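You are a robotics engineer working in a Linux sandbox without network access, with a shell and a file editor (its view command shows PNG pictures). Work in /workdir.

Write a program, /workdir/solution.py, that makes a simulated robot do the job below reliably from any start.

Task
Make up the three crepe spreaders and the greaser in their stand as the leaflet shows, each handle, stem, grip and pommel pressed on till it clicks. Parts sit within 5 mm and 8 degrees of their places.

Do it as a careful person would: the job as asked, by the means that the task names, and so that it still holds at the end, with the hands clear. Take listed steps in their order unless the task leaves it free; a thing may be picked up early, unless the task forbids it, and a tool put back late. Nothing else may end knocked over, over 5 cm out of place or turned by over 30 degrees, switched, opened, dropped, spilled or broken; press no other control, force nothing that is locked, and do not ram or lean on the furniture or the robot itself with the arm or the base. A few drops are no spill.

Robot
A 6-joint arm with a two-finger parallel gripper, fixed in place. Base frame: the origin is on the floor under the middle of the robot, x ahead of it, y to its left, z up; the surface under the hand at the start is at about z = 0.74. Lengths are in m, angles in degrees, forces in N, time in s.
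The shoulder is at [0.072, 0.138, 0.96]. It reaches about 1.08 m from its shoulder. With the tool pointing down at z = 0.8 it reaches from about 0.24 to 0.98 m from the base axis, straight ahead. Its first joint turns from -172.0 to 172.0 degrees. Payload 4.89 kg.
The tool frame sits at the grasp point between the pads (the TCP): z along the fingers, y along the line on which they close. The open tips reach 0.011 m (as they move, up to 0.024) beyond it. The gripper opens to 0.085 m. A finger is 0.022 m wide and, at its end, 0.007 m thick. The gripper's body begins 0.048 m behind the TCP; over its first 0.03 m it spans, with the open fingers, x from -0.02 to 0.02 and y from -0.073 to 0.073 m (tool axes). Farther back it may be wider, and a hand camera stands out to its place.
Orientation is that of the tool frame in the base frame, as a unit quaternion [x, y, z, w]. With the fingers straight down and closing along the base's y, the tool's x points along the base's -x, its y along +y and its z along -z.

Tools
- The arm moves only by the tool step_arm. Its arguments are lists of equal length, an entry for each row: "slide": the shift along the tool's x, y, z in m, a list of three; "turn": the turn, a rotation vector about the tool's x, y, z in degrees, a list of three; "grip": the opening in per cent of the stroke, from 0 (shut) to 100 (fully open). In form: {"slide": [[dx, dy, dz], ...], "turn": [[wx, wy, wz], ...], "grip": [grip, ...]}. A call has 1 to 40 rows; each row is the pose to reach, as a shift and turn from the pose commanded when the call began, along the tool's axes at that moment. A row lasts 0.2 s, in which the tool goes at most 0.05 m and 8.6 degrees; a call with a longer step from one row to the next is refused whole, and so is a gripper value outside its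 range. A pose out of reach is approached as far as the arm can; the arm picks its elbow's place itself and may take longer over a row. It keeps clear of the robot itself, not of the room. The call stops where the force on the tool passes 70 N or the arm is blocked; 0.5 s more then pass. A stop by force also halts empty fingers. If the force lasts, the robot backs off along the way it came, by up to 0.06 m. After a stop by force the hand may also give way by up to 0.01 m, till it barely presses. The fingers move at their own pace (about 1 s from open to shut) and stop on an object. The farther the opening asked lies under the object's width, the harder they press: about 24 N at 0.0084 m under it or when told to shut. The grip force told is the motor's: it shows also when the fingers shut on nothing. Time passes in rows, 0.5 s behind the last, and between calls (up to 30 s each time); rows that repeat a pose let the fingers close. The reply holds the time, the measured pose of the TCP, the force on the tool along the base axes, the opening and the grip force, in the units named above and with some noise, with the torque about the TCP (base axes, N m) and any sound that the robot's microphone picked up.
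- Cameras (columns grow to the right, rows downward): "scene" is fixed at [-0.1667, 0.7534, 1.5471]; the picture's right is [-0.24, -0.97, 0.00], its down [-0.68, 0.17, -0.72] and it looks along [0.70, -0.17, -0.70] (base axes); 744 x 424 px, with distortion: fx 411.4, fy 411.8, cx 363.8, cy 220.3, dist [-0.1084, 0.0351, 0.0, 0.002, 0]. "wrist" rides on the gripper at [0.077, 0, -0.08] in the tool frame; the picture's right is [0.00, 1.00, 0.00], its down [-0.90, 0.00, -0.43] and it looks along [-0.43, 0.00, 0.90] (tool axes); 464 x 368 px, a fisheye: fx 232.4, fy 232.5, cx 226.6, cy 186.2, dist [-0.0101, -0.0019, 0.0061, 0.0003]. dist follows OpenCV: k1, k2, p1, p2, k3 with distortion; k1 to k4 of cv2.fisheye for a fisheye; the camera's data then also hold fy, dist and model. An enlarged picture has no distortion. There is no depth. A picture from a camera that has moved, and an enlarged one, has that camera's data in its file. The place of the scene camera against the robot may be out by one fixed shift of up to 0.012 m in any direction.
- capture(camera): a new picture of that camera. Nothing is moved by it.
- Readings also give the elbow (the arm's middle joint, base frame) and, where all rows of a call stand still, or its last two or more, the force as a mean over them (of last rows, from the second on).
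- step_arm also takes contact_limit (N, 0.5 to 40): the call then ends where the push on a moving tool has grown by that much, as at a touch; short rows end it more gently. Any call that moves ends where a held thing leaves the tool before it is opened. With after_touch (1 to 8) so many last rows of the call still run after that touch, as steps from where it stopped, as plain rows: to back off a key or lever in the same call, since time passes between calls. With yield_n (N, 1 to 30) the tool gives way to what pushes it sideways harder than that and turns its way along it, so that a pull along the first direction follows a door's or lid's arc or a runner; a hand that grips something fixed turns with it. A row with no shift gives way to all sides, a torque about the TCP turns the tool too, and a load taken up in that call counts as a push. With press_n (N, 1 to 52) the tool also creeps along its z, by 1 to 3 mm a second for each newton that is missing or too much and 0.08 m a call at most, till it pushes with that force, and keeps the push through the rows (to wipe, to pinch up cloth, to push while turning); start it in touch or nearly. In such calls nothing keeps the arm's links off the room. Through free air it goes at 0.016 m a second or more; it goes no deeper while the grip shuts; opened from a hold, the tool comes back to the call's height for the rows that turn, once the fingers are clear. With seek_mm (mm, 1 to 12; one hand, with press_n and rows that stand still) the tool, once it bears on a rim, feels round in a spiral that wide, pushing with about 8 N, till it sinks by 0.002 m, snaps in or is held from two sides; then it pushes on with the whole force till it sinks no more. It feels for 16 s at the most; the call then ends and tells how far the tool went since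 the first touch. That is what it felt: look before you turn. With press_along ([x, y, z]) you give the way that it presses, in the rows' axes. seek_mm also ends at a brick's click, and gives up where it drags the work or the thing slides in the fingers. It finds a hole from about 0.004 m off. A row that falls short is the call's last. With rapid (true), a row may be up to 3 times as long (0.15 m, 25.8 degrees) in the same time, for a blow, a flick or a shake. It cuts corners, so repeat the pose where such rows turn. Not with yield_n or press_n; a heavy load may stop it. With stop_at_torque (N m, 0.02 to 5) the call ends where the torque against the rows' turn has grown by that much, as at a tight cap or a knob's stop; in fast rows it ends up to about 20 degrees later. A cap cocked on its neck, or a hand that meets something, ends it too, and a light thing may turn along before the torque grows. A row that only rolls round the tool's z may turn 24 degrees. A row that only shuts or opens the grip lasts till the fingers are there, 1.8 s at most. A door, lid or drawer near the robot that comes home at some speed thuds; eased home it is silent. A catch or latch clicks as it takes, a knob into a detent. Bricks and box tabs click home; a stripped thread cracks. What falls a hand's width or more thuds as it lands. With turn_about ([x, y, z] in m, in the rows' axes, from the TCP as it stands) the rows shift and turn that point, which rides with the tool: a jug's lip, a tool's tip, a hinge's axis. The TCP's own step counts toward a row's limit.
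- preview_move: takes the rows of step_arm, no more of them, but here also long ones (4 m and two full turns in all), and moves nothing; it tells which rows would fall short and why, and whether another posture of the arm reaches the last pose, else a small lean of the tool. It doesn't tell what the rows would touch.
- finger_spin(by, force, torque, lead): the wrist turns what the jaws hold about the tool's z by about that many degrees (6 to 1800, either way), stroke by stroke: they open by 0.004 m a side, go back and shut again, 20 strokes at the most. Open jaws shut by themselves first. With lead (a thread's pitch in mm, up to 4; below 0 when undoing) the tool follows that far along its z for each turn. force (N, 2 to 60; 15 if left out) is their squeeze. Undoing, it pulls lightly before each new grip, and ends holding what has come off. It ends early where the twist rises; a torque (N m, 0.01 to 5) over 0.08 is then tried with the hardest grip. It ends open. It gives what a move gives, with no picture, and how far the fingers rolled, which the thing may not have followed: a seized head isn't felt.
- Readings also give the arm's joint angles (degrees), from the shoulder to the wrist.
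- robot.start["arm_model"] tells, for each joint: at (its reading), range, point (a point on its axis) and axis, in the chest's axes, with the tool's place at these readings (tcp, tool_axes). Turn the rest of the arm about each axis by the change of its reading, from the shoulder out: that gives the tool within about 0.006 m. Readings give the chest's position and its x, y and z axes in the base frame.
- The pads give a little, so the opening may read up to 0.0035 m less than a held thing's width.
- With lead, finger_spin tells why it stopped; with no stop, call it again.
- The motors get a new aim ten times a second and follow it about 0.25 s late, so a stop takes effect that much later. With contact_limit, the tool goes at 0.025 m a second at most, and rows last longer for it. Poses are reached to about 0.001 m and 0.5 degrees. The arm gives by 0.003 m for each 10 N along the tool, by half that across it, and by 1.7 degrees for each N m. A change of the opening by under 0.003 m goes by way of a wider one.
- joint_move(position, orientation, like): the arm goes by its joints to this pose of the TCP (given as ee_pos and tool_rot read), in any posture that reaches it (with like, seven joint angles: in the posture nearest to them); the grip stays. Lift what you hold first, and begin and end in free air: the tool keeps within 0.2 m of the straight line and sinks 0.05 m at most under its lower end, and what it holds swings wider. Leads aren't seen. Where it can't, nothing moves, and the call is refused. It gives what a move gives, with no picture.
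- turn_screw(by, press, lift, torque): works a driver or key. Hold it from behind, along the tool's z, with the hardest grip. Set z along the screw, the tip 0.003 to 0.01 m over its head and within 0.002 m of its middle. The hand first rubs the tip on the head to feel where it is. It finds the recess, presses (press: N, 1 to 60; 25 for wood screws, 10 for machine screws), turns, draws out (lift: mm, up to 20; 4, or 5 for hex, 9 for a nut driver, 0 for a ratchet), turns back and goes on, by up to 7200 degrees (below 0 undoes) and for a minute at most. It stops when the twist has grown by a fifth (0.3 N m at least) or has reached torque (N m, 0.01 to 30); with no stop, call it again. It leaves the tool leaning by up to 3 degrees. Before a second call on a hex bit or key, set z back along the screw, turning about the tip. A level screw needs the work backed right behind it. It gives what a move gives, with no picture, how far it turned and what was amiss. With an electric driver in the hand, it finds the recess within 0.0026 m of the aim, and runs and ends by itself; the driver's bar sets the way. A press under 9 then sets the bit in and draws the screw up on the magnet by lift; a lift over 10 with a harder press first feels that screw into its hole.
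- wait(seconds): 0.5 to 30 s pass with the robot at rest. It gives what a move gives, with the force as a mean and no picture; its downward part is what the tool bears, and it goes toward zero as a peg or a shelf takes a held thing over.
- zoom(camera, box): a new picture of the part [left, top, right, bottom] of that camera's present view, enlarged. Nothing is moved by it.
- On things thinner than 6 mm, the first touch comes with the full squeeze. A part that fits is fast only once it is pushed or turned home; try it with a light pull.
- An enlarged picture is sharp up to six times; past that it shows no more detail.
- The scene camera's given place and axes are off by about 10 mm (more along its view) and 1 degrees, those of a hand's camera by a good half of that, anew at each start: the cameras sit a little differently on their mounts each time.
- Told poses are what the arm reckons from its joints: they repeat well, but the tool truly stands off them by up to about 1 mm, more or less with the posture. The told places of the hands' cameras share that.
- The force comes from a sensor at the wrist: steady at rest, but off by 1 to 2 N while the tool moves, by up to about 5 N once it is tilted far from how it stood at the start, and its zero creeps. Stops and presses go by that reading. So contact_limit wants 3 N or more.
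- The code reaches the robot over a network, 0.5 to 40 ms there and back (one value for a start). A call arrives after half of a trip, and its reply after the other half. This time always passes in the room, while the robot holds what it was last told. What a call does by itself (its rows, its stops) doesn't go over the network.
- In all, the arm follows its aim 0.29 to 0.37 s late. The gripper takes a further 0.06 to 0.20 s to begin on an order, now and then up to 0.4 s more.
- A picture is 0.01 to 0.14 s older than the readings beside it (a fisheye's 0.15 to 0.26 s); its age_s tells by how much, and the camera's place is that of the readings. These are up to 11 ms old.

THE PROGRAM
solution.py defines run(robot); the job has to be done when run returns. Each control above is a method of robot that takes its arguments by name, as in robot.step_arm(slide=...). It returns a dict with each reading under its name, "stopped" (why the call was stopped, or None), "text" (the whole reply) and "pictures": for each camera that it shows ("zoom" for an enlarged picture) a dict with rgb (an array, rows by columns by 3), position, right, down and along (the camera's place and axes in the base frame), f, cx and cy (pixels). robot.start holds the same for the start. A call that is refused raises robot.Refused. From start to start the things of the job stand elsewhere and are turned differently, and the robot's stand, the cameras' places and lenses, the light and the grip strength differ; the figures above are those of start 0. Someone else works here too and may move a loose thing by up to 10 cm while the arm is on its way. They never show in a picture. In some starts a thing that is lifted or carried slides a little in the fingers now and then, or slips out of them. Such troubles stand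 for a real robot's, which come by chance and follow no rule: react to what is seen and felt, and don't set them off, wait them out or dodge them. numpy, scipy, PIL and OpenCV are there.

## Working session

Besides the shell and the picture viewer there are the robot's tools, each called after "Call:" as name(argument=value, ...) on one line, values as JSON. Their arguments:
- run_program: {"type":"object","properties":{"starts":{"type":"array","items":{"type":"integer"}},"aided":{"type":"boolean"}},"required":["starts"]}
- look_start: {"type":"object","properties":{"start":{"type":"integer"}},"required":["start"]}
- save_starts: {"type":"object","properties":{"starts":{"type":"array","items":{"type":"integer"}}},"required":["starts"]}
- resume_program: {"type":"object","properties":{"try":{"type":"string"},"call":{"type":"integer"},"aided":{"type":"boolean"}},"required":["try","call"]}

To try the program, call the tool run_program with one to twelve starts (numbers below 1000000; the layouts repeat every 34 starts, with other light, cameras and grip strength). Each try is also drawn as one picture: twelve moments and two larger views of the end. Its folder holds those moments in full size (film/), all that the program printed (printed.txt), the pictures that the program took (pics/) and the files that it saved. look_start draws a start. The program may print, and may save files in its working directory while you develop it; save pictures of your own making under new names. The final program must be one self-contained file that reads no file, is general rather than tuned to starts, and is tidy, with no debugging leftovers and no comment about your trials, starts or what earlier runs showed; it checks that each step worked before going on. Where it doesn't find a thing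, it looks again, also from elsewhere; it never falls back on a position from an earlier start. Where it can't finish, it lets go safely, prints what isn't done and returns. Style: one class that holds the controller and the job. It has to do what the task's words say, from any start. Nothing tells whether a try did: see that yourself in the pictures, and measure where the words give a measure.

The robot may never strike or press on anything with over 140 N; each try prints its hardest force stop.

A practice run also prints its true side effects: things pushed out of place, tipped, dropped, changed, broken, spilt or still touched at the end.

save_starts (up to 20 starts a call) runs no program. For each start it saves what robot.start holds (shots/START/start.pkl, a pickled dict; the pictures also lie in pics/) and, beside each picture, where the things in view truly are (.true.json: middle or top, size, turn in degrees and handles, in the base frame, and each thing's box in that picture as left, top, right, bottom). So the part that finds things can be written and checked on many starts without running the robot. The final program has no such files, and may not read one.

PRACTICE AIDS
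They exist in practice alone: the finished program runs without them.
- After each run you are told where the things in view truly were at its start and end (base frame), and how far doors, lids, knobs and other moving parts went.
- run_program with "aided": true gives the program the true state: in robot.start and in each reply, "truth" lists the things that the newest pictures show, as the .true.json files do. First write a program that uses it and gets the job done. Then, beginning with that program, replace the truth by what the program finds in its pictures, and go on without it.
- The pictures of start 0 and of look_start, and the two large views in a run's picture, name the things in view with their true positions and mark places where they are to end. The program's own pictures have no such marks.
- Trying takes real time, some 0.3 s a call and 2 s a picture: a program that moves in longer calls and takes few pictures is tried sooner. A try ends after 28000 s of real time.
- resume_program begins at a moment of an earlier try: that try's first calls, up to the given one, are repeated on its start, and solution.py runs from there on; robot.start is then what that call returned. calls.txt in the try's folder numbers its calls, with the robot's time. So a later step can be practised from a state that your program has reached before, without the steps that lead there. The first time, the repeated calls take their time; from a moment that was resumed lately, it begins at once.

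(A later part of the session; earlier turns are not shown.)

```bash
cd /workdir && sed -n 546,1090p solution.py
```

```text
    return np.median(red, 0) if len(red) > 0.03 * len(tint) else None


def colour_map(view, colour):
    if view.tint is None:
        view.tint = tints(cv2.GaussianBlur(view.rgb, (0, 0), 0.8)) - view.table
    return likeness(view.tint, colour)


def plan_of(view, image, centre, radius, cell, heights, unknown=0.0):
    """The ground plan round centre of what an image marks at all the given heights."""
    axis = np.arange(-int(radius / cell), int(radius / cell) + 1) * cell
    x, y = np.meshgrid(centre[0] + axis, centre[1] + axis)
    marked = np.where(view.hand > 0, np.float32(0), image - np.float32(unknown))
    spots = [project(view, np.stack([x, y, np.full_like(x, z)], -1)) for z in heights]
    return np.min([sample(marked, uv) + np.float32(unknown) for uv in spots], 0)


def scan(plans, centre, cell, size, angles, score):
    """Slides and turns a pattern over ground plans; gives the best score, place and angle.

    score gets a function mean(plan, x0, x1, y0, y1) of boxes that lie within size of the pattern's middle.
    """
    half, pad = len(plans[0]) // 2, int(size / cell) + 2
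    n = 2 * half + 1
    best = (-np.inf, None, None)
    for angle in angles:
        R = turn(UP, angle)[:2, :2]
        M = np.c_[R, half - R @ [half + pad, half + pad]]
        sums = [cv2.integral(cv2.warpAffine(plan, M, (n + 2 * pad,) * 2, flags=cv2.INTER_LINEAR | cv2.WARP_INVERSE_MAP),
                             sdepth=cv2.CV_32F) for plan in plans]

        def mean(k, *box):
            x0, x1, y0, y1 = (int(np.floor(v / cell + 1)) + pad for v in box)
            part = [sums[k][y:y + n, x:x + n] for y in (y0, y1) for x in (x0, x1)]
            return (part[0] - part[1] - part[2] + part[3]) / ((x1 - x0) * (y1 - y0))

        values = score(mean)
        row, column = np.unravel_index(values.argmax(), values.shape)
        if values[row, column] > best[0]:
            best = (float(values[row, column]), centre[:2] + R @ [column - half, row - half] * cell, angle)
    return best


def ring(mean, k, x, y, width):
    """The means over the four strips that border a box with the half sizes x and y."""
    return (mean(k, x, x + width, -y, y), mean(k, -x - width, -x, -y, y),
            mean(k, -x, x, y, y + width), mean(k, -x, x, -y - width, -y))


def spot_stand(view, centre, radius, table_z):
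    """Roughly where the stand is: a brown slab with table top round it."""
    plans = [plan_of(view, colour_map(view, colour), centre, radius, 0.01, [table_z + 0.016])
             for colour in ('stand', 'table')]
    value, place, angle = scan(plans, centre, 0.01, 0.22, range(0, 180, 10), lambda mean: (
        mean(0, -0.14, 0.14, -0.1, 0.1) + sum(ring(mean, 1, 0.17, 0.13, 0.03)) / 4))
    return frame([*place, table_z], turn(UP, angle)) if value > 1.1 else None


def match_stand(view, centre, radius, table_z, angles):
    """The stand's pose by the pattern of its dark slots."""
    top = [table_z + STAND_TOP]
    slab = plan_of(view, colour_map(view, 'stand'), centre, radius + 0.19, 0.003, top, 0.5)
    shade = view.tint[..., 2]
    dark = np.clip(cv2.morphologyEx(shade, cv2.MORPH_BLACKHAT, np.ones((int(view.f / 9) | 1,) * 2)) * 2, 0, 1)
    plans = [slab, plan_of(view, dark, centre, radius + 0.19, 0.003, top)]

    def score(mean):
        total = mean(0, -0.145, 0.145, -0.105, 0.105) - sum(ring(mean, 0, 0.155, 0.115, 0.015)) / 8
        for x, length in SLOTS:
            span = SEAT_Y - length / 2, SEAT_Y + length / 2
            total = total + (mean(1, x - 0.009, x + 0.009, *span) - mean(1, x + 0.012, x + 0.03, *span) / 2
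                             - mean(1, x - 0.03, x - 0.012, *span) / 2) / 3
        return total

    value, place, angle = scan(plans, centre, 0.003, 0.18, angles, score)
    return frame([*place, table_z], turn(UP, angle)) if value > 0.9 else None


def match_leaflet(view, centre, radius, table_z, facing):
    """The leaflet's pose by its lower edge, which faces the robot."""
    plans = [plan_of(view, colour_map(view, colour), centre, radius, 0.005, [table_z]) for colour in ('pale', 'table')]
    value, place, angle = scan(plans, centre, 0.005, 0.27, facing - 90 + np.arange(-60, 61, 3), lambda mean: (
        np.minimum(mean(0, -0.2, 0, 0.003, 0.018), mean(0, 0, 0.2, 0.003, 0.018)) - mean(0, -0.2, 0.2, -0.02, -0.004)
        + (mean(1, 0.22, 0.26, -0.005, 0.012) + mean(1, -0.26, -0.22, -0.005, 0.012)) / 2))
    return frame([*place, table_z], turn(UP, angle)) @ frame([0, 0.0965, 0]) if value > 0.8 else None


def blobs(mask, least=12):
    count, labels, stats, middles = cv2.connectedComponentsWithStats(mask.astype(np.uint8))
    return [NS(middle=middles[k], area=stats[k, 4], mask=labels == k) for k in range(1, count) if stats[k, 4] >= least]


def match_box(view, image, thing, centre, radius, floor):
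    """The pose near centre at which an upright box best fills a marked patch of the picture, or None."""
    x, y, height = thing.cloud.max(0)
    plans = [plan_of(view, image, centre, radius + x, 0.002, floor + np.array([0.003, height - 0.003]), 0.5)]

    def score(mean):
        around = ring(mean, 0, x + 0.004, y + 0.003, 0.008)
        return (np.minimum(mean(0, -x, 0, -y, y), mean(0, 0, x, -y, y))
                - np.maximum(around[0], around[1]) - (around[2] + around[3]) / 2)

    value, place, angle = scan(plans, centre, 0.002, x + 0.02, np.arange(0, 180, 3), score)
    return frame([*place, floor], turn(UP, angle)) if value > 0.3 else None


def agreement(view, thing, T, covers=(), floor=-np.inf):
    """How fully a thing's colour fills its outline, less how far it spills over; and how much of it shows."""
    clouds = clouds_of(thing, T, floor)
    shape = paint(view, clouds)
    free = (view.hand | paint(view, covers, 1)) == 0
    areas = [cv2.contourArea(cv2.convexHull(project(view, cloud).astype(np.float32))) for cloud in clouds]
    shown = min(1.0, (shape * free).sum() / max([1, *areas]))
    if shown < 0.05:
        return 0.0, 0.0
    like = colour_map(view, thing.colour)
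    wide = int(np.clip(np.sqrt(shape.sum()) / 6, 4, 20))
    border = (paint(view, clouds, wide) > paint(view, clouds, wide // 2)) & free
    return float(like[(shape > 0) & free].mean() - (like[border].mean() if border.any() else 0)), float(shown)


def hollow(view, thing, T, covers):
    """Whether a thing's hole shows where T puts it: from -1 (no) to 1 (yes), and 0 if it cannot be seen from here."""
    if thing.hole is None:
        return 0.0
    height, radius = thing.hole
    # The puck's hole goes right through it.
    if thing.kind == 'puck' and T[:3, 2] @ (view.T[:3, 3] - T[:3, 3]) < 0:
        T = upended(thing, T)
    sight = carry(np.linalg.inv(T), view.T[:3, 3]) - UP * height
    rings = np.multiply.outer([0.25, 0.6, 1.5], turn(UP, np.arange(0, 360, 20))[:, :, 0]) * radius
    spots = project(view, carry(T, rings + UP * height))
    free = sample(1 - (view.hand | paint(view, covers)), spots).mean()
    if sight[2] * (1 if height else -1) < 0.3 * np.linalg.norm(sight) or free < 0.8:
        return 0.0
    shade = sample(view.tint, spots)[..., 2]
    return float(np.clip((np.median(shade[2]) - np.percentile(shade[:2], 30) - 0.25) / 0.15, -1, 1))


def face_radius(view, puck):
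    """The radius of the flat face that a puck turns up, inside its bevel; None if it does not show well."""
    T = puck.T if puck.T[2, 2] > 0 else upended(puck, puck.T)
    sight = carry(np.linalg.inv(T), view.T[:3, 3]) - UP * puck.height
    radii = np.arange(0.022, 0.029, 0.0001)
    rings = np.multiply.outer(radii, turn(UP, np.arange(0, 360, 2))[:, :, 0]).reshape(len(radii), -1, 5, 3)
    spots = project(view, carry(T, rings + UP * puck.height))
    slope = abs(gaussian_filter1d(tints(sample(view.rgb, spots))[..., 2].mean(2), 2.5, axis=0, order=1))
    peaks = slope[1:-1] > np.maximum(np.maximum(slope[:-2], slope[2:]), 0.003)
    seen = (sample(1 - view.hand, spots).all((0, 2)) & peaks.any(0)).reshape(2, -1).all(0)
    if seen.sum() < 6 or sight[2] < 0.7 * np.linalg.norm(sight):
        return None
    return np.percentile(radii[1:-1][peaks.argmax(0)].reshape(2, -1).mean(0)[seen], 35)


def skin_of(thing, count, rng):
    """Points spread evenly over a thing's surface, as seen from its middle, and the normals there."""
    corners = np.concatenate([body.cloud[ConvexHull(body.cloud).simplices] for body in thing.bodies])
    normals = np.cross(corners[:, 1] - corners[:, 0], corners[:, 2] - corners[:, 0])
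    areas = np.linalg.norm(normals, axis=1)
    k = np.searchsorted(np.cumsum(areas), (np.arange(count) + 0.5) / count * areas.sum())
    points = (corners[k] * rng.dirichlet([1, 1, 1], count)[..., None]).sum(1)
    return points - thing.middle, normals[k] / areas[k, None]


def match_solid(sights, thing, centre, radius, floor):
    """Poses of any attitude at which a thing best fills the marked patches of several pictures, best first.

    Each sight is a picture, the patches in it, and a mask of what may hide things.
    """
    rng = np.random.default_rng(0)
    gains = []
    for view, patches, hidden in sights:
        outside = cv2.distanceTransform((patches < 0.5).astype(np.uint8), cv2.DIST_L2, 3)
        far = np.log1p(outside * np.linalg.norm(centre - view.T[:3, 3]) / view.f / 0.003)
        gains.append(np.maximum(2 * patches - 1 - 0.4 * far, hidden - 1.0).astype(np.float32) + 0.5)
    points, normals = skin_of(thing, 250, rng)
    count = 240
    R = Rot.from_quat(rng.normal(size=(count, 4))).as_matrix()
    p = centre + rng.uniform(-1, 1, (count, 3)) * [radius, radius, 0.03] + UP * 0.03
    for spread in np.geomspace(1, 0.03, 36):
        noise = rng.normal(size=(8, len(p), 6)) * spread * rng.uniform(0, 1, (8, len(p), 1))
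        noise[0] = 0
        turned = Rot.from_rotvec(noise[..., 3:].reshape(-1, 3)).as_matrix().reshape(8, -1, 3, 3) @ R
        shifted = p + noise[..., :3] * 0.04
        clouds = points @ turned.swapaxes(2, 3) + shifted[..., None, :]
        low, astray = clouds[..., 2].min(-1) - floor, np.linalg.norm((shifted - centre)[..., :2], axis=-1) - radius
        value = 100 * np.minimum(low + 0.001, 0) - 20 * (np.maximum(low - 0.06, 0) + np.maximum(astray - 0.06, 0))
        for (view, _, _), gain in zip(sights, gains):
            way = centre - view.T[:3, 3]
            facing = abs(way / np.linalg.norm(way) @ turned @ normals.T)
            value += ((sample(gain, project(view, clouds)) - 0.5) * facing).mean(-1)
        keep = np.argsort(-value.max(0))[:max(40, int(count * spread ** 0.6))]
        R, p = (values[value.argmax(0)[keep], keep] for values in (turned, shifted))
    poses = []
    for attitude, place in zip(R, p):
        if all(abs(attitude[:, 2] @ T[:3, 2]) < 0.9 for T in poses):
            poses.append(frame(place - attitude @ thing.middle, attitude))
    return poses[:3]


# ---------------------------------------------------------------- the controller and the job

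class Job:
    def __init__(self, robot):
        self.robot = robot
        self.arm = self.measure_arm()
        self.stand, self.rack, self.leaflet = new_fixtures()
        self.parts = new_parts(self.stand)
        for part in self.parts:
            part.on = self.rack if rack_seats(part) else None
        self.things = [self.stand, self.rack, self.leaflet] + self.parts
        self.table_z = 0.74
        self.unexplored = [(frame([0, 0, self.table_z]), np.array([2, 2, 0.27]), 0.0)]
        self.held = self.hold = self.span = None
        self.stances = {}
        self.opening = STROKE
        self.clicks = self.bumps = 0
        self.note(robot.start)
        self.fisheye = robot.start['pictures']['wrist']
        tool = frame(self.T[:3, 3], np.dot(robot.start['arm_model']['tool_axes'], robot.start['chest axes']).T)
        self.lens = np.linalg.inv(tool) @ place_of(self.fisheye)
        self.mount = np.eye(4)
        self.table = None
        self.overviews = []

    # ------------------------------------------------------------ moving

    def note(self, reply):
        self.T = frame(reply['ee_pos'], Rot.from_quat(reply['tool_rot']).as_matrix())
        self.width = reply['grip_width']
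        self.bumped = 'passed its limit' in str(reply.get('stopped'))
        self.clicks += str(reply.get('heard')).count('snap')
        return reply

    def follow(self, poses, **options):
        """Takes the tool through close poses; tells whether it got to the last one without a stop."""
        while len(poses):
            steps = []
            for a, b in zip([self.T, *poses], poses):
                far, angle = apart(a, b)
                count = int(max(far / 0.046, angle / 7.8)) + 1
                steps += between(a, b, np.arange(1, count + 1) / count)
            rows = np.linalg.inv(self.T) @ steps[:40]
            turns = Rot.from_matrix(rows[:, :3, :3]).as_rotvec(degrees=True)
            count = int((np.maximum.accumulate(np.linalg.norm(turns, axis=1)) < 150).sum())
            reply = self.note(self.robot.step_arm(slide=rows[:count, :3, 3].tolist(), turn=turns[:count].tolist(),
                                                  grip=[100 * self.opening / STROKE] * count, **options))
            self.check_hold()
            if reply['stopped']:
                return False
            poses = steps[count:]
        return True

    def check_hold(self):
        """Breaks off what is being done if the part has slipped out of the fingers."""
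        part = self.held
        if part is not None and self.width < LEAST_SPAN * self.span:
            part.T, self.held = self.T @ self.hold, None
            self.forget(part, 2)
            raise InterruptedError(f'the {part.name} slipped out of the fingers')

    def slide(self, goal, step, rest=0, **options):
        far, angle = apart(self.T, goal)
        count = int(max(far / step, angle / 4)) + 1
        return self.follow(between(self.T, goal, [*np.arange(1, count + 1) / count] + [1] * rest), **options)

    def settle(self, goal, within=0.0003):
        """Goes straight to a near pose, and corrects what the motors leave over."""
        for _ in range(4):
            far, angle = apart(self.T, goal)
            if (far < within and angle < 600 * within) or not self.slide(goal, 0.01, rest=1):
                break

    def fingers(self, opening):
        self.opening = opening
        self.follow([self.T])

    def course(self, goal, height, detour=None):
        """Rows from here up to a height, round the first joint or by a detour, and down to the goal."""
        ends = np.stack([self.T, goal])
        x, y, z = (ends[:, :3, 3] - self.arm.pivot * [1, 1, 0]).T
        azimuth = np.degrees(np.arctan2(y, x))
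        first, last = np.c_[azimuth, np.hypot(x, y), z, np.einsum('nij,nj->ni', turn(UP, -azimuth), ends[:, :3, 2]),
                            self.roll_of(ends, self.posture(ends[:, :3, 3], ends[:, :3, 2]))]
        knots = [first, first.copy(), last.copy(), last]
        knots[1][2], knots[2][2] = max(height, z[0]), max(height, z[1])
        if detour is not None:
< truncated lines 289-300 >
... rows[:, 0])
        p = self.arm.pivot * [1, 1, 0] + R[:, :, 0] * rows[:, 1:2] + UP * rows[:, 2:3]
        axis = np.einsum('nij,nj->ni', R, rows[:, 3:6] / np.linalg.norm(rows[:, 3:6], axis=1)[:, None])
        for _ in range(4):
            joints = self.posture(p, axis)
            p = p - joints.out * np.maximum(joints.excess - 0.0004, 0)[:, None]
        roll = np.radians(rows[:, 6:])
        across = np.cross(joints.fore_axis, axis) * np.sin(roll) - joints.fore_axis * np.cos(roll)
        return np.stack([frame(at, np.c_[x, np.cross(z, x), z]) for at, x, z in zip(p, across, axis)])

    def balls(self, opening=None):
        """Balls round the hand, with its fingers anywhere on their way to an opening, and round what it holds."""
        if self.held is None:
            first, last = min(self.width, STROKE), self.opening if opening is None else opening
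            widths = np.linspace(first, last, int(abs(last - first) / 0.02 + 1.9))
            return np.concatenate([hand_balls(width, tip_reach(width)) for width in widths])
        load = balls_of(self.held)
        return np.r_[hand_balls(self.span, tip_reach(self.span)), np.c_[carry(self.hold, load[:, :3]), load[:, 3]]]

    def sag(self, T):
        """The extra room that a part needs under it at a tool pose, because it could slide a long way down."""
        return 0.0 if self.held is None else carry(T @ self.hold, self.held.cloud)[:, 2].max() - T[2, 3] - 0.018

    def detours(self, goal):
        """Points over the open table by which a held part can go round things and stay low, the nearest first."""
        start, way = self.T[:3, 3], (goal[:3, 3] - self.T[:3, 3]) * [1, 1, 0]
        if self.held is None or np.linalg.norm(way) < 0.12:
            return []
        aside, detours = np.cross(UP, way) / np.linalg.norm(way), []
        for off, share in product((0, 0.06, -0.06, 0.12, -0.12, 0.18, -0.18), (0.5, 0.75, 0.25, 1.0, 0.0)):
            point = start + way * share + aside * off
            radius = np.linalg.norm((point - self.arm.pivot)[:2])
            if radius > 0.4 and self.open_table(point, 0.08) > 0.5:
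                detours.append(NS(point=point, share=share, radius=radius))
        return detours

    def route(self, goal, opening=None):
        """The lowest course to the goal that keeps clear of everything, or None."""
        balls, solids = self.balls(opening), self.solids()
        ends = self.room(np.stack([self.T, goal]), balls, solids, False)
        blind, sag = any(thing.T is None for thing in self.things), max(self.sag(self.T), self.sag(goal))
        best, lowest = (-np.inf, None), goal[2, 3] if blind else min(self.T[2, 3], goal[2, 3])
        for height, detour in product(lowest + np.arange(0, 0.45, 0.025), [None] + self.detours(goal)):
            rows = self.course(goal, height, detour)
            poses = np.concatenate([between(a, b, [0.5, 1]) for a, b in zip([self.T, *rows], rows)])
            wanted, least, across = 0.018, 0.003, True
            for end, gap in zip((self.T, goal), ends):
                off = poses - end
                wanted = np.minimum(wanted, gap - 0.002 + 0.1 * np.linalg.norm(off[:, :3, 3], axis=1))
                # A tight place is only entered or left straight from above.
                plumb = (abs(off[:, :2, 3]).max(1) < 0.002) & (abs(off[:, :3, :3]).max((1, 2)) < 0.02)
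                least, across = np.where(plumb, np.minimum(least, gap - 0.002), least), across & ~plumb
            gaps = self.room(poses, balls, solids, False)
            if sag > 0:
                gaps[across] = np.minimum(gaps[across], self.room(raised(poses[across], -sag), balls, solids, False))
            spare = (gaps - wanted).min()
            if spare > best[0] + 0.0005 and (gaps > least).all():
                best = (spare, rows)
            if best[0] >= 0:
                break
        return best[1]

    def drive(self, rows, opening):
        """Follows a route. The fingers only move once they are in the clear, and a tight place is entered by feel."""
        clear = np.flatnonzero(self.room(rows, self.balls(opening), self.solids(), False) > TIGHT)
        first, last = (0 if opening is None else clear[0], clear[-1] + 1) if len(clear) else (0, 0)
        under_way = self.follow(rows[:first])
        if under_way and opening is not None:
            self.opening = opening
        if under_way and self.follow(rows[first:last]):
            entry = self.T
            if not self.follow(rows[last:], contact_limit=8):
                self.slide(entry, 0.005, contact_limit=8)
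        elif self.bumped:
            self.recoil()

    def recoil(self):
        """Lifts the hand off something that it has run into, and doubts the loose parts that were near it."""
        for part in self.loose():
            if part is not self.rack and part.T is not None and apart(part.T, self.T)[0] < 0.2:
                self.forget(part, 2)
        self.slide(raised(self.T, 2 * HOVER), 0.01, contact_limit=8)
        self.bumps += 1
        raise (InterruptedError if self.bumps < 2 else RuntimeError)('the hand ran into something')

    def travel(self, goal, opening=None):
        """Goes to a pose in free air; tells whether it arrived. Out of a tight place, the fingers open afterwards."""
        for _ in range(3):
            rows = self.route(goal, opening)
            if rows is None:
                arrived = opening is not None and opening > self.opening and self.travel(goal)
                if arrived:
                    self.fingers(opening)
                return arrived
            self.drive(rows, opening)
            far, angle = apart(self.T, goal)
            if far < 0.006 and angle < 2:
                return True
        return False

    # ------------------------------------------------------------ the arm's reach and room

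    def measure_arm(self):
        start = self.robot.start
        model = start['arm_model']
        points, side = np.array(model['point']), np.array(model['axis'][1])
        across = (points - points[0]) @ side
        flat = points - np.outer(across, side)
        return NS(pivot=points[0] + start['chest position'], upper=np.linalg.norm(flat[3] - flat[1]),
                  fore=np.linalg.norm(flat[4] - flat[3]), upper_side=across[1], fore_side=across[3],
                  wrist_side=across[5], wrist=0.1, tool=np.linalg.norm(points[6] - model['tcp']) + 0.1,
                  roll=model['range'][6][1] - 6)

    def posture(self, p, z):
        """The arm's joints for tool places p and tool axes z; excess is how far they lie out of reach."""
        arm = self.arm
        wrist = p - arm.tool * z
        rel = wrist - arm.pivot
        pan = np.arctan2(rel[:, 1], rel[:, 0]) - np.arcsin(np.minimum(1, arm.wrist_side / np.hypot(*rel[:, :2].T)))
        out = np.stack([np.cos(pan), np.sin(pan), 0 * pan], 1)
        side = np.cross(UP, out)
        fore_axis = np.cross(z, side)
        swing = np.linalg.norm(fore_axis, axis=1)
        fore_axis /= swing[:, None] + 1e-9
        knuckle = wrist - arm.wrist * fore_axis
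        r, h = ((knuckle - arm.pivot) * out).sum(1), knuckle[:, 2] - arm.pivot[2]
        longest = (arm.upper + arm.fore) * np.cos(np.radians(LEAST_BEND / 2))
        bend = np.arccos(np.clip((r * r + h * h - arm.upper ** 2 - arm.fore ** 2) / (2 * arm.upper * arm.fore), -1, 1))
        lift = np.arctan2(r, h) - np.arctan2(arm.fore * np.sin(bend), arm.upper + arm.fore * np.cos(bend))
        elbow = arm.pivot + arm.upper * (np.sin(lift)[:, None] * out + np.cos(lift)[:, None] * UP)
        return NS(out=out, side=side, fore_axis=fore_axis, wrist=wrist, knuckle=knuckle, elbow=elbow,
                  excess=r - np.sqrt(np.maximum(longest ** 2 - h * h, 0)), cramped=(r < 0.2) | (swing < 0.35))

    def roll_of(self, poses, joints):
        x, z = poses[:, :3, 0], poses[:, :3, 2]
        return np.degrees(np.arctan2((np.cross(x, joints.fore_axis) * z).sum(1), -(joints.fore_axis * x).sum(1)))

    def room(self, poses, balls, solids, strict=True):
        """For each tool pose the gap that hand and arm leave to the table and the solids; -1 if out of reach."""
        arm = self.arm
        j = self.posture(poses[:, :3, 3], poses[:, :3, 2])
        ok = (j.excess < 0.0005) & ~j.cramped & (abs(self.roll_of(poses, j)) < arm.roll) if strict else j.excess < 0.003
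        hand = np.einsum('nij,kj->nki', poses[ok, :3, :3], balls[:, :3]) + poses[ok, None, :3, 3]
        wrist, knuckle, elbow, side, axis = (a[ok, None] for a in (j.wrist, j.knuckle, j.elbow, j.side, j.fore_axis))
        fore_end = knuckle + (arm.fore_side - arm.wrist_side) * side
        links = [(wrist, knuckle - 0.025 * axis, 5, 0.053), (knuckle, fore_end - 0.015 * side, 6, 0.053),
                 (fore_end, elbow + arm.fore_side * side, 12, 0.056), (elbow, elbow + 0.15 * side, 4, 0.075),
                 (elbow + arm.upper_side * side, arm.pivot + arm.upper_side * side, 10, 0.066)]
        limbs = np.concatenate([a + (b - a) * np.linspace(0, 1, n)[:, None] for a, b, n, _ in links], 1)
        centres = np.concatenate([hand, limbs], 1)
        radii = np.concatenate([balls[:, 3]] + [np.full(n, r) for _, _, n, r in links])
        gap = np.full(len(poses), -1.0)
        gap[ok] = np.min([gap_to(solids, centres, radii), gap_to(self.unexplored, hand, balls[:, 3]),
                          (centres[..., 2] - radii).min(-1) - self.table_z], 0)
        return gap

    def solids(self, moved=None):
        """All that stands on the table, with the things in moved at other poses."""
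        poses = [(thing, (moved or {}).get(thing.name, thing.T)) for thing in self.things if thing is not self.held]
        return [solid for thing, T in poses if T is not None for solid in solids_of(thing, T)]

    # ------------------------------------------------------------ choosing grasps

    def seat_of(self, part):
        """Where a part belongs; it stands square to the stand however its base is seen to lean."""
        seat = part.base.T @ part.seat
        return frame(seat[:3, 3], turn(UP, yaw_of(seat)))

    def stance(self, part, T, G, width, solids, daring=0.0, spare=FINGER_GAP):
        """The best tool pose that holds a part at T with the grasp G, and what it costs (None: there is none).

        daring is how far the margin round the hand may be cut into, spare how much wider than the part it opens.
        """
        poses = T @ SPINS[::1 if part.round else len(SPINS) // 2] @ G
        slant = abs(poses[:, 2, 1])
        poses = poses[(poses[:, 2, 2] < -0.35) & (slant < min(slant.min() + 0.1, 0.75))]
        balls = hand_balls(width + spare, tip_reach(width))
        gap = np.ones(len(poses))
        for rise in np.linspace(0, HOVER, 4):
            if len(poses):
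                gap = np.minimum(gap, self.room(raised(poses, rise), balls, solids))
                poses, gap = poses[gap > -daring], gap[gap > -daring]
        if not len(poses):
            return None, np.inf
        wide = self.room(poses, balls[balls[:, 3] > 0.01], solids)
        joints = self.posture(poses[:, :3, 3], poses[:, :3, 2])
        cost = (np.maximum(0.015 - wide, 0) * 120 - np.minimum(gap, 0) * 1000 + abs(poses[:, 2, 1]) * 10
                + np.maximum(joints.excess + 0.012, 0) * 50 + abs(self.roll_of(poses, joints)) / 300
                + np.maximum(poses[:, 2, 2] + 0.7, 0) * 12)
        return poses[cost.argmin()], cost.min()

    def plan_move(self, part, start, goal, daring, limit=np.inf):
        """The cheapest grasp under the cost limit that serves at the start and at the goal (if given); or None."""
        spares = (FINGER_GAP / 2 if daring else FINGER_GAP, FINGER_GAP)
        ends = [(T, spare, self.solids({part.name: T}), self.stances.setdefault((T.tobytes(), daring, spare), {}))
                for T, spare in zip((start, goal), spares) if T is not None]
        best = None
        for k, grasp in enumerate(part.grasps):
            if grasp.cost >= limit:
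                break
            cost, poses = grasp.cost, []
            for T, spare, solids, known in ends:
                if cost < limit:
                    if k not in known:
                        known[k] = self.stance(part, T, grasp.G, grasp.width, solids, daring, spare)
                    poses.append(known[k][0])
                    cost += known[k][1]
            if cost < limit:
                best = NS(pick=poses[0], width=grasp.width, widest=grasp.width + 0.003, opening=grasp.width + spares[0],
                          cost=cost, daring=daring)
                limit = cost
        return best

    def way_in(self, part, point, width, opening, bite):
        """The roomiest grasp from any side at a point of a part, with the finger tips as far past it as bite."""
        rng, balls, solids = np.random.default_rng(0), hand_balls(opening, tip_reach(width)), self.solids()
        # A small part may be taken askew, a slender one only square to its length.
        length = part.T[:3, 2 if part.round else 0] * (np.ptp(part.cloud) > 0.06)
        R = Rot.from_quat(rng.normal(size=(20000, 4))).as_matrix()
        for spread in (0.1, 0.05, 0.03, 0.0):
            R = R[(R[:, 2, 2] < -0.4) & (abs(R[:, 2, 1]) < 0.42) & (abs(R[:, :, 1] @ length) < 0.12)]
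            poses = np.stack([frame(point + axes[:, 2] * (bite - tip_reach(width)), axes) for axes in R])
            gaps = np.full(len(R), 0.004)
            for rise in np.linspace(0, HOVER, 4):
                gaps = np.minimum(gaps, self.room(raised(poses, rise), balls, solids))
                costs = 2 * abs(poses[:, 2, 1]) + poses[:, 2, 2] - 1000 * gaps
                best = np.argsort(costs)[:80]
                poses, gaps, costs = poses[best], gaps[best], costs[best]
            turns = Rot.from_rotvec(np.r_[[np.zeros(3)], rng.normal(0, spread, (24, 3))]).as_matrix()
            R = (turns[:, None] @ poses[:16, :3, :3]).reshape(-1, 3, 3)
        lever = np.linalg.norm(point - carry(part.T, part.middle))
        return NS(pick=poses[0], width=width, widest=opening - 0.003, opening=opening, daring=max(0, -gaps[0]),
                  cost=costs[0] - 400 * bite + 30 * (opening - width + lever))

    def makeshifts(self, part):
        """Grasps by any piece of a part, which serve only to move it elsewhere; the best first."""
        axis, plans = UP if part.round else X, []
        for body, spare, bite in product(part.bodies, (0.008, 0.018, 0.028), (0.008, 0.003)):
            middle, size = (body.cloud.min(0) + body.cloud.max(0)) / 2, np.ptp(body.cloud, axis=0)
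            count = max(1, int(size @ axis / 0.018))
            for share in (np.arange(count) + 0.5) / count - 0.5:
                point = carry(part.T, middle + axis * size * share)
                plans.append(self.way_in(part, point, size[1], size[1] + spare, bite))
        return sorted((plan for plan in plans if plan.daring < 0.005), key=lambda plan: plan.cost)

    # ------------------------------------------------------------ looking
```

```bash
cd /workdir && sed -n 1090,1578p solution.py
```

```text
    # ------------------------------------------------------------ looking

    def view_of(self, picture):
        """A picture of the hand's camera, with the corrected place of that camera and a mask of the hand."""
        rgb = picture['rgb'].astype(np.float32)
        self.T = place_of(picture) @ np.linalg.inv(self.lens)
        if self.table is None:
            self.table = table_tint(rgb)
        view = NS(told=place_of(picture), T=place_of(picture) @ self.mount, f=picture['f'], dist=None, rgb=rgb,
                  centre=np.array([picture['cx'], picture['cy']]), table=self.table, tint=None)
        hand = [cloud for play in (-0.003, 0.002) for cloud in hand_clouds(np.clip(self.width + play, 0, STROKE))]
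        view.hand = paint(view, [carry(self.T, cloud) for cloud in hand], 2)
        return view

    def look(self, points, margin):
        """An enlarged picture of the hand's camera that takes in some points with a margin (m)."""
        q = carry(np.linalg.inv(self.T @ self.lens @ self.mount), np.reshape(points, (-1, 3)))
        depth = np.maximum(q[:, 2:], 0.3 * np.linalg.norm(q, axis=1)[:, None])
        low, high = ((q[:, :2] - margin) / depth).min(0), ((q[:, :2] + margin) / depth).max(0)
        spare = np.maximum(0.12 - (high - low) / 2, 0)
        low, high = np.clip(low - spare, -1.1, 0.7), np.clip(high + spare, -0.7, 1.1)
        boxes = []
        for corners in (np.array([low, high]), np.array([[low[0], high[1]], [high[0], low[1]]])):
            r = np.linalg.norm(corners, axis=1)[:, None] + 1e-9
            uv = corners / r * np.arctan(r) * self.fisheye['f'] + [self.fisheye['cx'], self.fisheye['cy']]
            boxes.append(np.clip([uv.min(0), uv.max(0)], 0, self.fisheye['rgb'].shape[1::-1]))
        box = min(boxes, key=lambda corners: np.ptp(corners, axis=0).max())
        reply = self.robot.zoom(camera='wrist', box=[int(v) for v in box.ravel()])
        return self.view_of(reply['pictures']['zoom'])

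    def azimuth(self, point):
        return np.degrees(np.arctan2(point[1] - self.arm.pivot[1], point[0] - self.arm.pivot[0]))

    def spot(self, azimuth, radius):
        return np.r_[(self.arm.pivot + turn(UP, azimuth)[:, 0] * radius)[:2], self.table_z]

    def open_table(self, point, radius):
        """The share of a ring round a point that has been seen as table top."""
        ring = np.r_[point[:2], self.table_z] + turn(UP, np.arange(0, 360, 30))[:, :, 0] * radius
        return np.any([sample(top, project(view, ring)) > 0.5 for view, top in self.overviews], 0).mean()

    def face(self, point, distance, headings, slopes):
        """Brings the camera to look at a point from the first free one of some sides; tells whether it got there."""
        for slope, heading in product(slopes, headings):
            R, opening = tool_axes(heading, slope - 12), None if self.held else STROKE
            pose = frame(point - tool_axes(heading, slope)[:, 2] * distance - R @ self.lens[:3, 3], R)
            if self.room(pose[None], self.balls(opening), self.solids())[0] > 0.015 and self.travel(pose, opening):
                return True
        return False

    def over_stand(self, thing, T):
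        """Whether all of a thing is over the stand's top."""
        corners = carry(np.linalg.inv(self.stand.T) @ T, thing.cloud)
        return thing is not self.stand and bool((abs(corners[:, :2]) < self.stand.cloud.max(0)[:2]).all())

    def over_rack(self, thing, T):
        """Whether a thing stands in the rack or lies on it."""
        if thing is self.rack or self.rack.T is None:
            return False
        middle = carry(np.linalg.inv(self.rack.T) @ T, thing.middle)
        return bool((abs(middle[:2]) < self.rack.cloud.max(0)[:2] + 0.005).all())

    def floor_of(self, thing, T=None):
        """The height below which a thing may be sunk in what it stands in."""
        T, on = thing.T if T is None else T, thing.on
        if on is None and self.over_stand(thing, T):
            on = self.stand
        if on is None or on.T is None or thing.kind in ('grip', 'pommel'):
            return -np.inf
        return min(carry(on.T, UP * on.height)[2] + 0.001, carry(T, thing.cloud)[:, 2].max() - 0.005)

    def covers(self, view, thing, T):
        """The pieces of other things that may hide a thing in a picture."""
        foot = max(self.floor_of(thing, T), carry(T, thing.cloud)[:, 2].min())
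        far = np.linalg.norm(carry(T, thing.middle)[:2] - view.T[:2, 3])
        pieces = clouds_of(self.held, self.T @ self.hold) if self.held not in (None, thing) else []
        for other in self.things:
            flush = thing.kind == 'puck' and other.on is thing
            if other.T is not None and not flush and not any(other is skip for skip in (thing, thing.on, self.held)):
                nearer = np.linalg.norm(carry(other.T, other.middle)[:2] - view.T[:2, 3]) < far + 0.005
                for cloud in clouds_of(other, floor=self.floor_of(other)):
                    if cloud[:, 2].max() > foot + 0.002 and (nearer or cloud[:, 2].min() > foot + 0.005):
                        pieces.append(cloud)
        return pieces

    def blends(self, thing):
        """The pieces of other things against which a wooden part's edges cannot be told."""
        if thing.colour != 'wood':
            return []
        return [cloud for other in self.things if other.colour == 'wood' and other.T is not None
                and other is not thing for cloud in clouds_of(other, floor=self.floor_of(other))]

    def hiders(self, view, thing, T):
        """The pieces of other things that hide a thing's edges; the rack's wood is darker than the parts'."""
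        return self.covers(view, thing, T) + ([] if self.over_rack(thing, T) else self.blends(thing))

    def shift(self, thing, T):
        """Notes a new pose of a thing, and of all that it bears."""
        for other in self.things:
            if other.on is thing and other.T is not None and thing.T is not None:
                self.shift(other, T @ np.linalg.inv(thing.T) @ other.T)
        thing.T = T

    def examine(self, view, thing, T, reach, rise=0.0003, lean=0.2):
        """Fits a thing that stands near T, and rates the fit."""
        covers, floor = self.covers(view, thing, T), self.floor_of(thing, T)
        unclear = covers + self.blends(thing)
        spin = 0 if thing.round and abs(T[2, 2]) > 0.98 else np.degrees(reach / min(0.07, 0.7 * np.ptp(thing.cloud)))
        about = frame(T[:3, 3]) if thing.on is not None else None
        result = fit([(view, self.hiders(view, thing, T))], thing, T, [reach, reach, rise, lean, lean, spin], reach,
                     floor, about)
        result.fill, result.shown = agreement(view, thing, result.T, unclear, floor)
        if result.shown < 0.3 and result.count > 80 and self.over_rack(thing, T):
            result.fill, result.shown = result.share - 0.3, 0.3
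        result.hole = hollow(view, thing, result.T, unclear) if result.shown else 0.0
        if result.shown and thing.on is not None and thing.on.hole:
            result.hole = -max(hollow(view, thing.on, thing.on.T, covers), 0)
        least = 0.8 if thing is self.stand else 0.4 if thing.colour == 'steel' and thing.on is None else 0.55
        coloured = result.fill > 0.3 or thing.on is not None or (thing is self.stand and not result.shown)
        result.good = result.share > least and result.count > 40 and coloured
        return result

    def measure(self, thing, view=None, reach=0.005, **slack):
        """Looks at a thing where it is believed to be and notes its pose; tells whether it was there."""
        view = view or self.look(np.concatenate(clouds_of(thing, floor=self.floor_of(thing))), 0.012)
        for span in (reach, 2.5 * reach):
            result = self.examine(view, thing, thing.T, span, **slack)
            if result.good:
                self.shift(thing, result.T)
                return True
        return False

    def turns_out_upended(self, part):
        """Sees whether the puck, whose two faces are much alike, lies the other way up than believed, and notes it."""
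        if part.kind != 'puck' or abs(part.T[2, 2]) < 0.98:
            return False
        radius = face_radius(self.look(carry(part.T, part.cloud), 0.012), part)
        if radius is None or (radius > PUCK_FACE) == (part.T[2, 2] > 0):
            return False
        part.T, part.on = upended(part, part.T), None
        return True

    # ------------------------------------------------------------ finding things

    def guess_stand(self):
        """Where the fixed camera sees the stand, or None."""
        picture = self.robot.capture(camera='scene')['pictures']['scene']
        rgb = picture['rgb'].astype(np.float32)
        view = NS(T=place_of(picture), f=picture['f'], centre=np.array([picture['cx'], picture['cy']]), rgb=rgb,
                  dist=picture['dist'], table=table_tint(rgb), hand=np.zeros(rgb.shape[:2], np.uint8), tint=None)
        T = spot_stand(view, self.arm.pivot, 1.1, self.table_z) if view.table is not None else None
        return None if T is None else T[:3, 3]

    def find_stand(self):
        guesses = [self.guess_stand()] + [self.spot(azimuth, 0.65) for azimuth in (0, 30, -30, 60, -60, 90, -90)]
        for point in guesses:
            if point is None or not self.face(point, 0.52, [self.azimuth(point)], (15, 25, 35)):
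                continue
            view = self.look(point, 0.3)
            T = spot_stand(view, point, 0.3, self.table_z) if view.table is not None else None
            if T is not None:
                angles = yaw_of(T) + np.add.outer([0, 180], np.arange(-12, 13, 3)).ravel()
                T = match_stand(view, T[:3, 3], 0.04, self.table_z, angles)
            if T is not None:
                self.shift(self.stand, T)
                if self.measure(self.stand, self.look(carry(T, self.stand.cloud), 0.02), rise=0.02, lean=2):
                    T = self.stand.T
                    self.shift(self.stand, frame([*T[:2, 3], self.table_z], turn(UP, yaw_of(T))))
                    return
        raise RuntimeError('the stand was not found')

    def track_stand(self):
        """Looks for the stand from farther off, in case it has been moved with all that it bears."""
        before, centre = self.stand.T, self.stand.T[:3, 3]
        self.slide(raised(self.T, self.table_z + 0.3 - self.T[2, 3]), 0.02)
        for turned in (0, 60, -60):
            if not self.face(centre, 0.55, [self.azimuth(centre) + turned], (15, 25, 35)):
                continue
            view, guesses = self.look(centre, 0.3), [before]
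            rough = spot_stand(view, centre, 0.33, self.table_z)
            if rough is not None:
                rough = min(rough @ SPINS[[0, 24]], key=lambda T: apart(before, T)[1])
                guesses += [rough @ frame([x, y, 0]) for x, y in product((0, -0.02, 0.02), repeat=2)]
            for T in guesses:
                self.shift(self.stand, T)
                if self.measure(self.stand, view, 0.008):
                    return
            self.shift(self.stand, before)

    def find_leaflet(self):
        """Finds the leaflet, which is the one tall thing in the hand's way."""
        for side in (0, 25, -25):
            azimuth = self.azimuth(self.stand.T[:3, 3]) + side
            point = self.spot(azimuth, 0.98) + UP * 0.08
            if not self.face(point, 0.72, [azimuth], (48, 40)):
                continue
            view = self.look(point, 0.45)
            T = match_leaflet(view, point, 0.4, self.table_z, azimuth)
            if T is not None:
                results = [fit([(view, [])], self.leaflet, T @ frame([shift, 0, 0]), [0.02, 0.02, 0.01, 1, 1, 5], 0.02)
                           for shift in (0, -0.04, 0.04, -0.08, 0.08)]
                best = max(results, key=lambda result: result.share)
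                if best.share > 0.6:
                    self.leaflet.T = frame([*best.T[:2, 3], self.table_z], turn(UP, yaw_of(best.T)))
                    return
        raise RuntimeError('the leaflet was not found')

    def calibrate(self):
        """Finds how the hand's camera really sits, from views of the stand from all round."""
        stand, sights = self.stand, []
        centre = carry(stand.T, UP * STAND_TOP)
        sides = [(0, 38, 0.36), (75, 30, 0.34), (140, 12, 0.3), (0, 12, 0.46), (-140, 12, 0.3), (-75, 30, 0.34),
                 (0, 12, 0.31), (40, 20, 0.4), (-40, 20, 0.4), (100, 12, 0.33), (-100, 12, 0.33)]
        for heading, slope, far in sides:
            if len(sights) == 7:
                break
            if not self.face(centre, far, self.azimuth(centre) + heading * np.array([1, 0.85]), (slope, slope - 8)):
                continue
            view = self.look(carry(stand.T, stand.cloud), 0.02)
            T = match_stand(view, centre, 0.05, self.table_z, yaw_of(stand.T) + np.arange(-4, 5, 2))
            result = fit([(view, [])], stand, T, [0.01, 0.01, 0.02, 2, 2, 3], 0.008) if T is not None else None
            if result and result.share > 0.55:
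                found = edges(view, stand, result.T, 0.001, view.hand)
                sights.append((view, carry(np.linalg.inv(result.T), found.points[found.good]),
                               found.at[found.good], found.normals[found.good]))
        if len(sights) < 4:
            raise RuntimeError('the stand was not seen well enough to gauge the camera')

        def poses(x):
            return nudged(np.eye(4), x[:6], np.zeros(3)), nudged(stand.T, np.r_[x[6:9], 0, 0, x[9]], stand.T[:3, 3])

        def misfit(x):
            mount, T = poses(x)
            errors = [x / [0.02, 0.02, 0.02, 0.03, 0.03, 0.03, 0.1, 0.1, 0.001, 0.3]]
            for view, points, at, normals in sights:
                view.T = view.told @ mount
                errors.append(((project(view, carry(T, points)) - at) * normals).sum(1))
            return np.concatenate(errors)

        x = least_squares(misfit, np.zeros(10), loss='soft_l1', f_scale=0.5, x_scale=1e-3).x
        self.mount, stand.T = poses(x)
        self.table_z = stand.T[2, 3]

    def loose(self):
        """The things that stand free on the table, or have yet to be found."""
        return [thing for thing in [self.rack] + self.parts if thing.on is None and thing is not self.held]

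    def forget(self, thing, doubts=1):
        """Notes that a thing is not where it was believed to be; from two doubts on, it may also have fallen over."""
        thing.last_seen, thing.last_axis = carry(thing.T, thing.middle), thing.T[:3, 2]
        thing.doubts += doubts
        for other in self.things:
            if other.on is thing:
                other.T, other.last_seen = None, thing.last_seen
        thing.T, thing.on, thing.home = None, None, False

    def accounted(self, view, colour=None):
        """The mask of the hand and of the known things but the stand; or of those that can pass for a colour."""
        alike = GREYS if colour in GREYS else (colour,)
        known = [thing for thing in self.things if thing.T is not None and thing is not self.held
                 and thing is not self.stand and (colour is None or thing.colour in alike or thing is self.leaflet)]
        clouds = [cloud for thing in known for cloud in clouds_of(thing, floor=self.floor_of(thing))]
        if colour is None or colour in GREYS:
            clouds.append(carry(self.stand.T, LETTERING))
        return paint(view, clouds, 2) | view.hand

    def strange(self, view, colour):
        """Marks the colour wherever no known thing accounts for it."""
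        image = colour_map(view, colour)
        if colour == 'steel':
            # The stand's sheen passes for dull steel.
            image = np.where(paint(view, clouds_of(self.stand), 2), colour_map(view, 'pale'), image)
        known = self.accounted(view, colour)
        if colour == 'wood' and self.rack.T is not None:
            # A part that lies on the rack is lighter than the rack's top.
            top = paint(view, clouds_of(self.rack, floor=self.table_z + self.rack.height - 0.002), -2) > 0
            shade = view.tint[..., 2]
            if top.any():
                racked = paint(view, [cloud for part in self.parts if part.on is self.rack and part.T is not None
                                      for cloud in clouds_of(part)], 3)
                known[top & (shade > np.median(shade[top]) + 0.2) & (racked + view.hand == 0)] = 0
        return image * (1 - known)

    def patches(self, view, sought):
        """Each strange patch of colour on the table: which of the sought things it may be, and its corners."""
        known = paint(view, [cloud for thing in self.things if thing.T is not None and thing is not self.leaflet
                             for cloud in clouds_of(thing)], 2)
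        backdrop = np.maximum(colour_map(view, 'table'), known)
        for colour in dict.fromkeys(thing.colour for thing in sought):
            for blob in sorted(blobs(self.strange(view, colour) > 0.5), key=lambda blob: -blob.area):
                rows, columns = np.nonzero(blob.mask)
                points = np.array([ground(view, pixel, self.table_z + 0.018)
                                   for pixel in product((columns.min(), columns.max()), (rows.min(), rows.max()))])
                size = np.sqrt(blob.area) * np.linalg.norm(points.mean(0) - view.T[:3, 3]) / view.f
                things = [thing for thing in sought if thing.colour == colour and 0.5 < size / thing.size < 3.2]
                border = (cv2.dilate(blob.mask.astype(np.uint8), np.ones((13, 13))) > blob.mask) & (view.hand == 0)
                if not things or backdrop[border].mean() < 0.5 or self.strange(view, colour)[blob.mask].mean() < 0.4:
                    continue
                first = things[0]
                if first.kind in ('grip', 'pommel', 'puck'):
                    T = frame(ground(view, blob.middle, self.table_z + first.middle[2]) - first.middle)
                    if agreement(view, first, T)[0] < (0.3 if first.T is None else 0.5):
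                        continue
                yield things, points, blob.mask[[0, -1]].any() or blob.mask[:, [0, -1]].any()

    def notice(self, view):
        """Brings what is known of the things that stand on the table in line with a wide picture."""
        for thing in self.loose():
            if thing.T is not None:
                fill, shown = agreement(view, thing, thing.T, self.covers(view, thing, thing.T))
                if shown > 0.6 and fill < 0.25:
                    self.forget(thing)
        standing = [thing for thing in self.loose()
                    if thing is self.rack or (thing.doubts < 2 and not rack_seats(thing))]
        for things, points, cut in self.patches(view, standing):
            self.identify(self.look(points, 0.1 if cut else 0.025), things, points)

    def identify(self, view, things, points):
        """Finds out which things stand upright in a patch of colour between some points, and where."""
        centre, radius = points.mean(0), np.ptp(points[:, :2], axis=0).max() / 2
        while things:
            results = []
            for thing in things:
                T = self.guess(view, thing, centre, radius)
                result = None if T is None else self.examine(view, thing, T, 0.006)
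                least = 0.55 if thing.kind in ('pommel', 'rack') else 0.72
                if result and result.share > least and result.fill > 0.55 and result.shown > 0.8 and result.hole >= 0:
                    results.append((result.share + result.fill + result.hole, thing, result.T))
            if not results:
                return
            _, thing, T = max(results, key=lambda result: result[0])
            self.shift(thing, T)
            things = [other for other in things if other is not thing]

    def guess(self, view, thing, centre, radius):
        """Roughly where near centre a thing stands upright, or None."""
        image = self.strange(view, thing.colour)
        if thing is self.rack:
            image = np.maximum(image, self.strange(view, 'steel'))
        if not thing.round:
            return match_box(view, image, thing, centre, radius, self.table_z)
        found = blobs(cv2.morphologyEx(image, cv2.MORPH_CLOSE, np.ones((5, 5))) > 0.5)
        places = [ground(view, blob.middle, self.table_z + thing.middle[2])
                  for blob in sorted(found, key=lambda blob: -blob.area)]
        return next((frame(place - thing.middle) for place in places
                     if np.linalg.norm(place - centre) < radius + 0.02), None)

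    def read_rack(self):
        """Looks at the rack from the side to tell which handle stands in which hole."""
        rack = self.rack
        racked = [part for part in self.parts if part.on is rack]
        centre = carry(rack.T, UP * 0.07)
        sides = sorted(yaw_of(rack.T) + np.array([90, -90, 60, -60, 120, -120]),
                       key=lambda heading: abs(wrap(heading - self.azimuth(centre))))
        for side in sides:
            if all(part.T is not None for part in racked):
                return
            if not self.face(centre, 0.42, [side], (45, 35, 25)):
                continue
            view = self.look(carry(rack.T, np.r_[rack.cloud, [UP * 0.2]]), 0.02)
            looks = [self.examine(view, rack, rack.T @ frame(X * x), 0.004) for x in np.linspace(-0.024, 0.024, 7)]
            rack.T = max(looks, key=lambda look: look.share).T
            layouts = []
            for T, seats in product(rack.T @ SPINS[[0, 24]], product(*map(rack_seats, racked))):
                if len({seat[0, 3] for seat in seats}) == len(seats):
                    fills = [agreement(view, part, T @ seat, (), T[2, 3] + rack.height)[0]
                             for part, seat in zip(racked, seats)]
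                    layouts.append((sum(fills), T, seats))
            _, rack.T, seats = max(layouts, key=lambda layout: layout[0])
            for part, seat in zip(racked, seats):
                part.T = rack.T @ seat
            for part in [part for part in racked if not self.measure(part, view, 0.002, lean=3)]:
                part.T = None
        for part in racked:
            if part.T is None:
                part.on = None

    def seats_for(self, part):
        """The free seats that a part can stand in, its own first: each with the thing that it belongs to."""
        seats = [(part.base, self.seat_of(part))] if part.base is self.stand or part.base.home else []
        taken = [other.T[:2, 3] for other in self.parts if other.on is self.rack and other.T is not None]
        for T in [self.rack.T @ seat for seat in rack_seats(part) if self.rack.T is not None]:
            if all(np.linalg.norm(T[:2, 3] - place) > 0.02 for place in taken):
                seats.append((self.rack, T))
        return seats

    def settled(self, part, T):
        """What a part that is seen at T stands in (None: nothing), and its pose set true to what it rests on."""
        for on, seat in self.seats_for(part):
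            off = T[:3, 3] - seat[:3, 3]
            if lean_of(T) < 12 and np.hypot(*off[:2]) < 0.007 and -0.005 < off[2] < part.depth - 0.004:
                return on, raised(T, -min(off[2], 0) if on is part.base else -off[2])
        R, middle = squared(part, T[:3, :3]), carry(T, part.middle)
        poses = [resting(part, R, np.r_[middle[:2], self.table_z + z])
                 for z in (0, self.rack.height if self.over_rack(part, T) else STAND_TOP)]
        near = [pose for pose in poses if abs(carry(pose, part.middle)[2] - middle[2]) < 0.004]
        return None, near[0] if near else frame(middle - R @ part.middle, R)

    def study(self, parts, points):
        """Looks at a patch from several sides to find out which part it is and how it lies."""
        if not parts:
            return
        centre = points.mean(0)
        margin = max(np.ptp(part.cloud) for part in parts) / 2 + 0.03
        views = []
        for turned, slope in ((130, 36), (65, 40), (0, 14), (0, 46), (-65, 40), (-130, 36)):
            if self.face(centre, 0.42, self.azimuth(centre) + turned + np.array([0, -20, 20]), (slope, slope - 12)):
                views.append(self.look(np.r_[points, [centre + UP * margin]], margin))
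        if len(views) > 2:
            self.recognise(parts, views, centre, np.ptp(points[:, :2], axis=0).max() / 2)

    def likely_poses(self, part, views, centre, radius):
        """Poses that a part near centre may have: as its patches suggest, at rest in the same place, or in a seat."""
        sights = []
        for view in views:
            patches, hidden = self.strange(view, part.colour), self.accounted(view)
            # What is far too large for the part is the room behind it.
            largest = (3 * part.size * view.f / np.linalg.norm(centre - view.T[:3, 3])) ** 2
            for blob in blobs(patches > 0.5, largest):
                patches[blob.mask], hidden[blob.mask] = 0, 1
            sights.append((view, patches, hidden))
        matches = match_solid(sights, part, centre, radius, self.table_z)
        # A thin part is easily matched too far along its length.
        steps = (4 if part.kind == 'handle' else 1, 1, 1) if rack_seats(part) else (0, 0, 0)
        poses = [T @ frame(UP * 0.012 * step) for match, count in zip(matches, steps)
                 for T in (match, upended(part, match)) for step in range(-count, count + 1)]
        middle = carry(matches[0], part.middle)
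        for R in part.rests if part.round and part.kind != 'handle' else []:
            for heading in (0,) if abs(R[2, 2]) > 0.99 else range(0, 360, 20):
                poses.append(frame(middle - turn(UP, heading) @ R @ part.middle, turn(UP, heading) @ R))
        return poses + [raised(T, rise) for _, T in self.seats_for(part) for rise in (0, 0.005)
                        if np.linalg.norm((T[:3, 3] - centre)[:2]) < radius + 0.04]

    def recognise(self, parts, views, centre, radius):
        """Notes which of some parts the pictures show near centre, if any, and how it lies."""
        results = []
        for part in parts:
            for T in self.likely_poses(part, views, centre, radius):
                part.on, T = self.settled(part, T)
                T = fit([(view, self.hiders(view, part, T)) for view in views], part, T, [0.005] * 3 + [15] * 3, 0.004,
                        self.floor_of(part, T)).T
                part.on, T = self.settled(part, T)
                looks = [self.examine(view, part, T, 0.0015) for view in views]
                share, fill, hole = np.average([(look.share, look.fill, look.hole) for look in looks], 0,
                                               [look.count * (look.shown > 0) + 1e-6 for look in looks])
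                value = share + fill + hole / 2
                if share > 0.45 and fill > 0.4 and value > 1 and sum(look.count for look in looks) > 100:
                    grounded = abs(carry(T, part.cloud)[:, 2].min() - self.table_z) < 0.001
                    value += 4 * np.ptp(part.cloud) + 0.15 * (part.on is not None) + 0.08 * grounded
                    results.append((value + 0.1 * (part.kind == 'puck') * T[:3, 2] @ part.last_axis, part, part.on, T))
                part.on = None
        if results:
            _, part, part.on, part.T = max(results, key=lambda result: result[0])

    def survey(self, wanted, near=None):
        """Looks over the table, from other sides too, till the wanted things are found."""
        middle = self.azimuth(self.stand.T[:3, 3])
        spots = [self.spot(middle + side, radius) for side, radius in
                 ((30, 0.58), (28, 0.86), (0, 0.86), (-28, 0.86), (-30, 0.58), (0, 0.45))]
        sights = []
        if near is not None:
            spots.sort(key=lambda spot: np.linalg.norm(spot - near))
            sights = [(np.r_[near[:2], self.table_z], turned) for turned in (0, 60)]
        for point, turned in sights + [(spot, turned) for turned in (0, 70, -70) for spot in spots]:
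            if all(thing.T is not None for thing in wanted):
                return
            if not self.face(point, 0.5, self.azimuth(point) + turned * np.array([1, 0.5]), (15, 25, 35, 5)):
                continue
            view = self.look(point, 0.28)
            self.overviews.append((view, colour_map(view, 'table')))
            self.notice(view)
            if self.rack.T is not None:
                self.read_rack()
            lost = [part for part in self.parts if part.T is None and (near is not None or turned)]
            leads = sorted(self.patches(view, lost), key=lambda lead: np.linalg.norm(lead[1].mean(0) - point))
            for parts, points, _ in leads:
                self.study([part for part in parts if part.T is None and part.on is None], points)
        missing = [thing.name for thing in wanted if thing.T is None]
        if missing:
            raise RuntimeError('not found: ' + ', '.join(missing))

    def search(self, part):
        """Finds a part again that has been lost: first where it was last seen, then everywhere."""
        if part.T is None and part.on is None and part.doubts > 1:
            self.study([part], np.r_[part.last_seen[:2], self.table_z + 0.04] + np.outer([-0.05, 0.05], [1, 1, 0]))
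        self.survey([part], part.last_seen)

    # ------------------------------------------------------------ picking and placing
```

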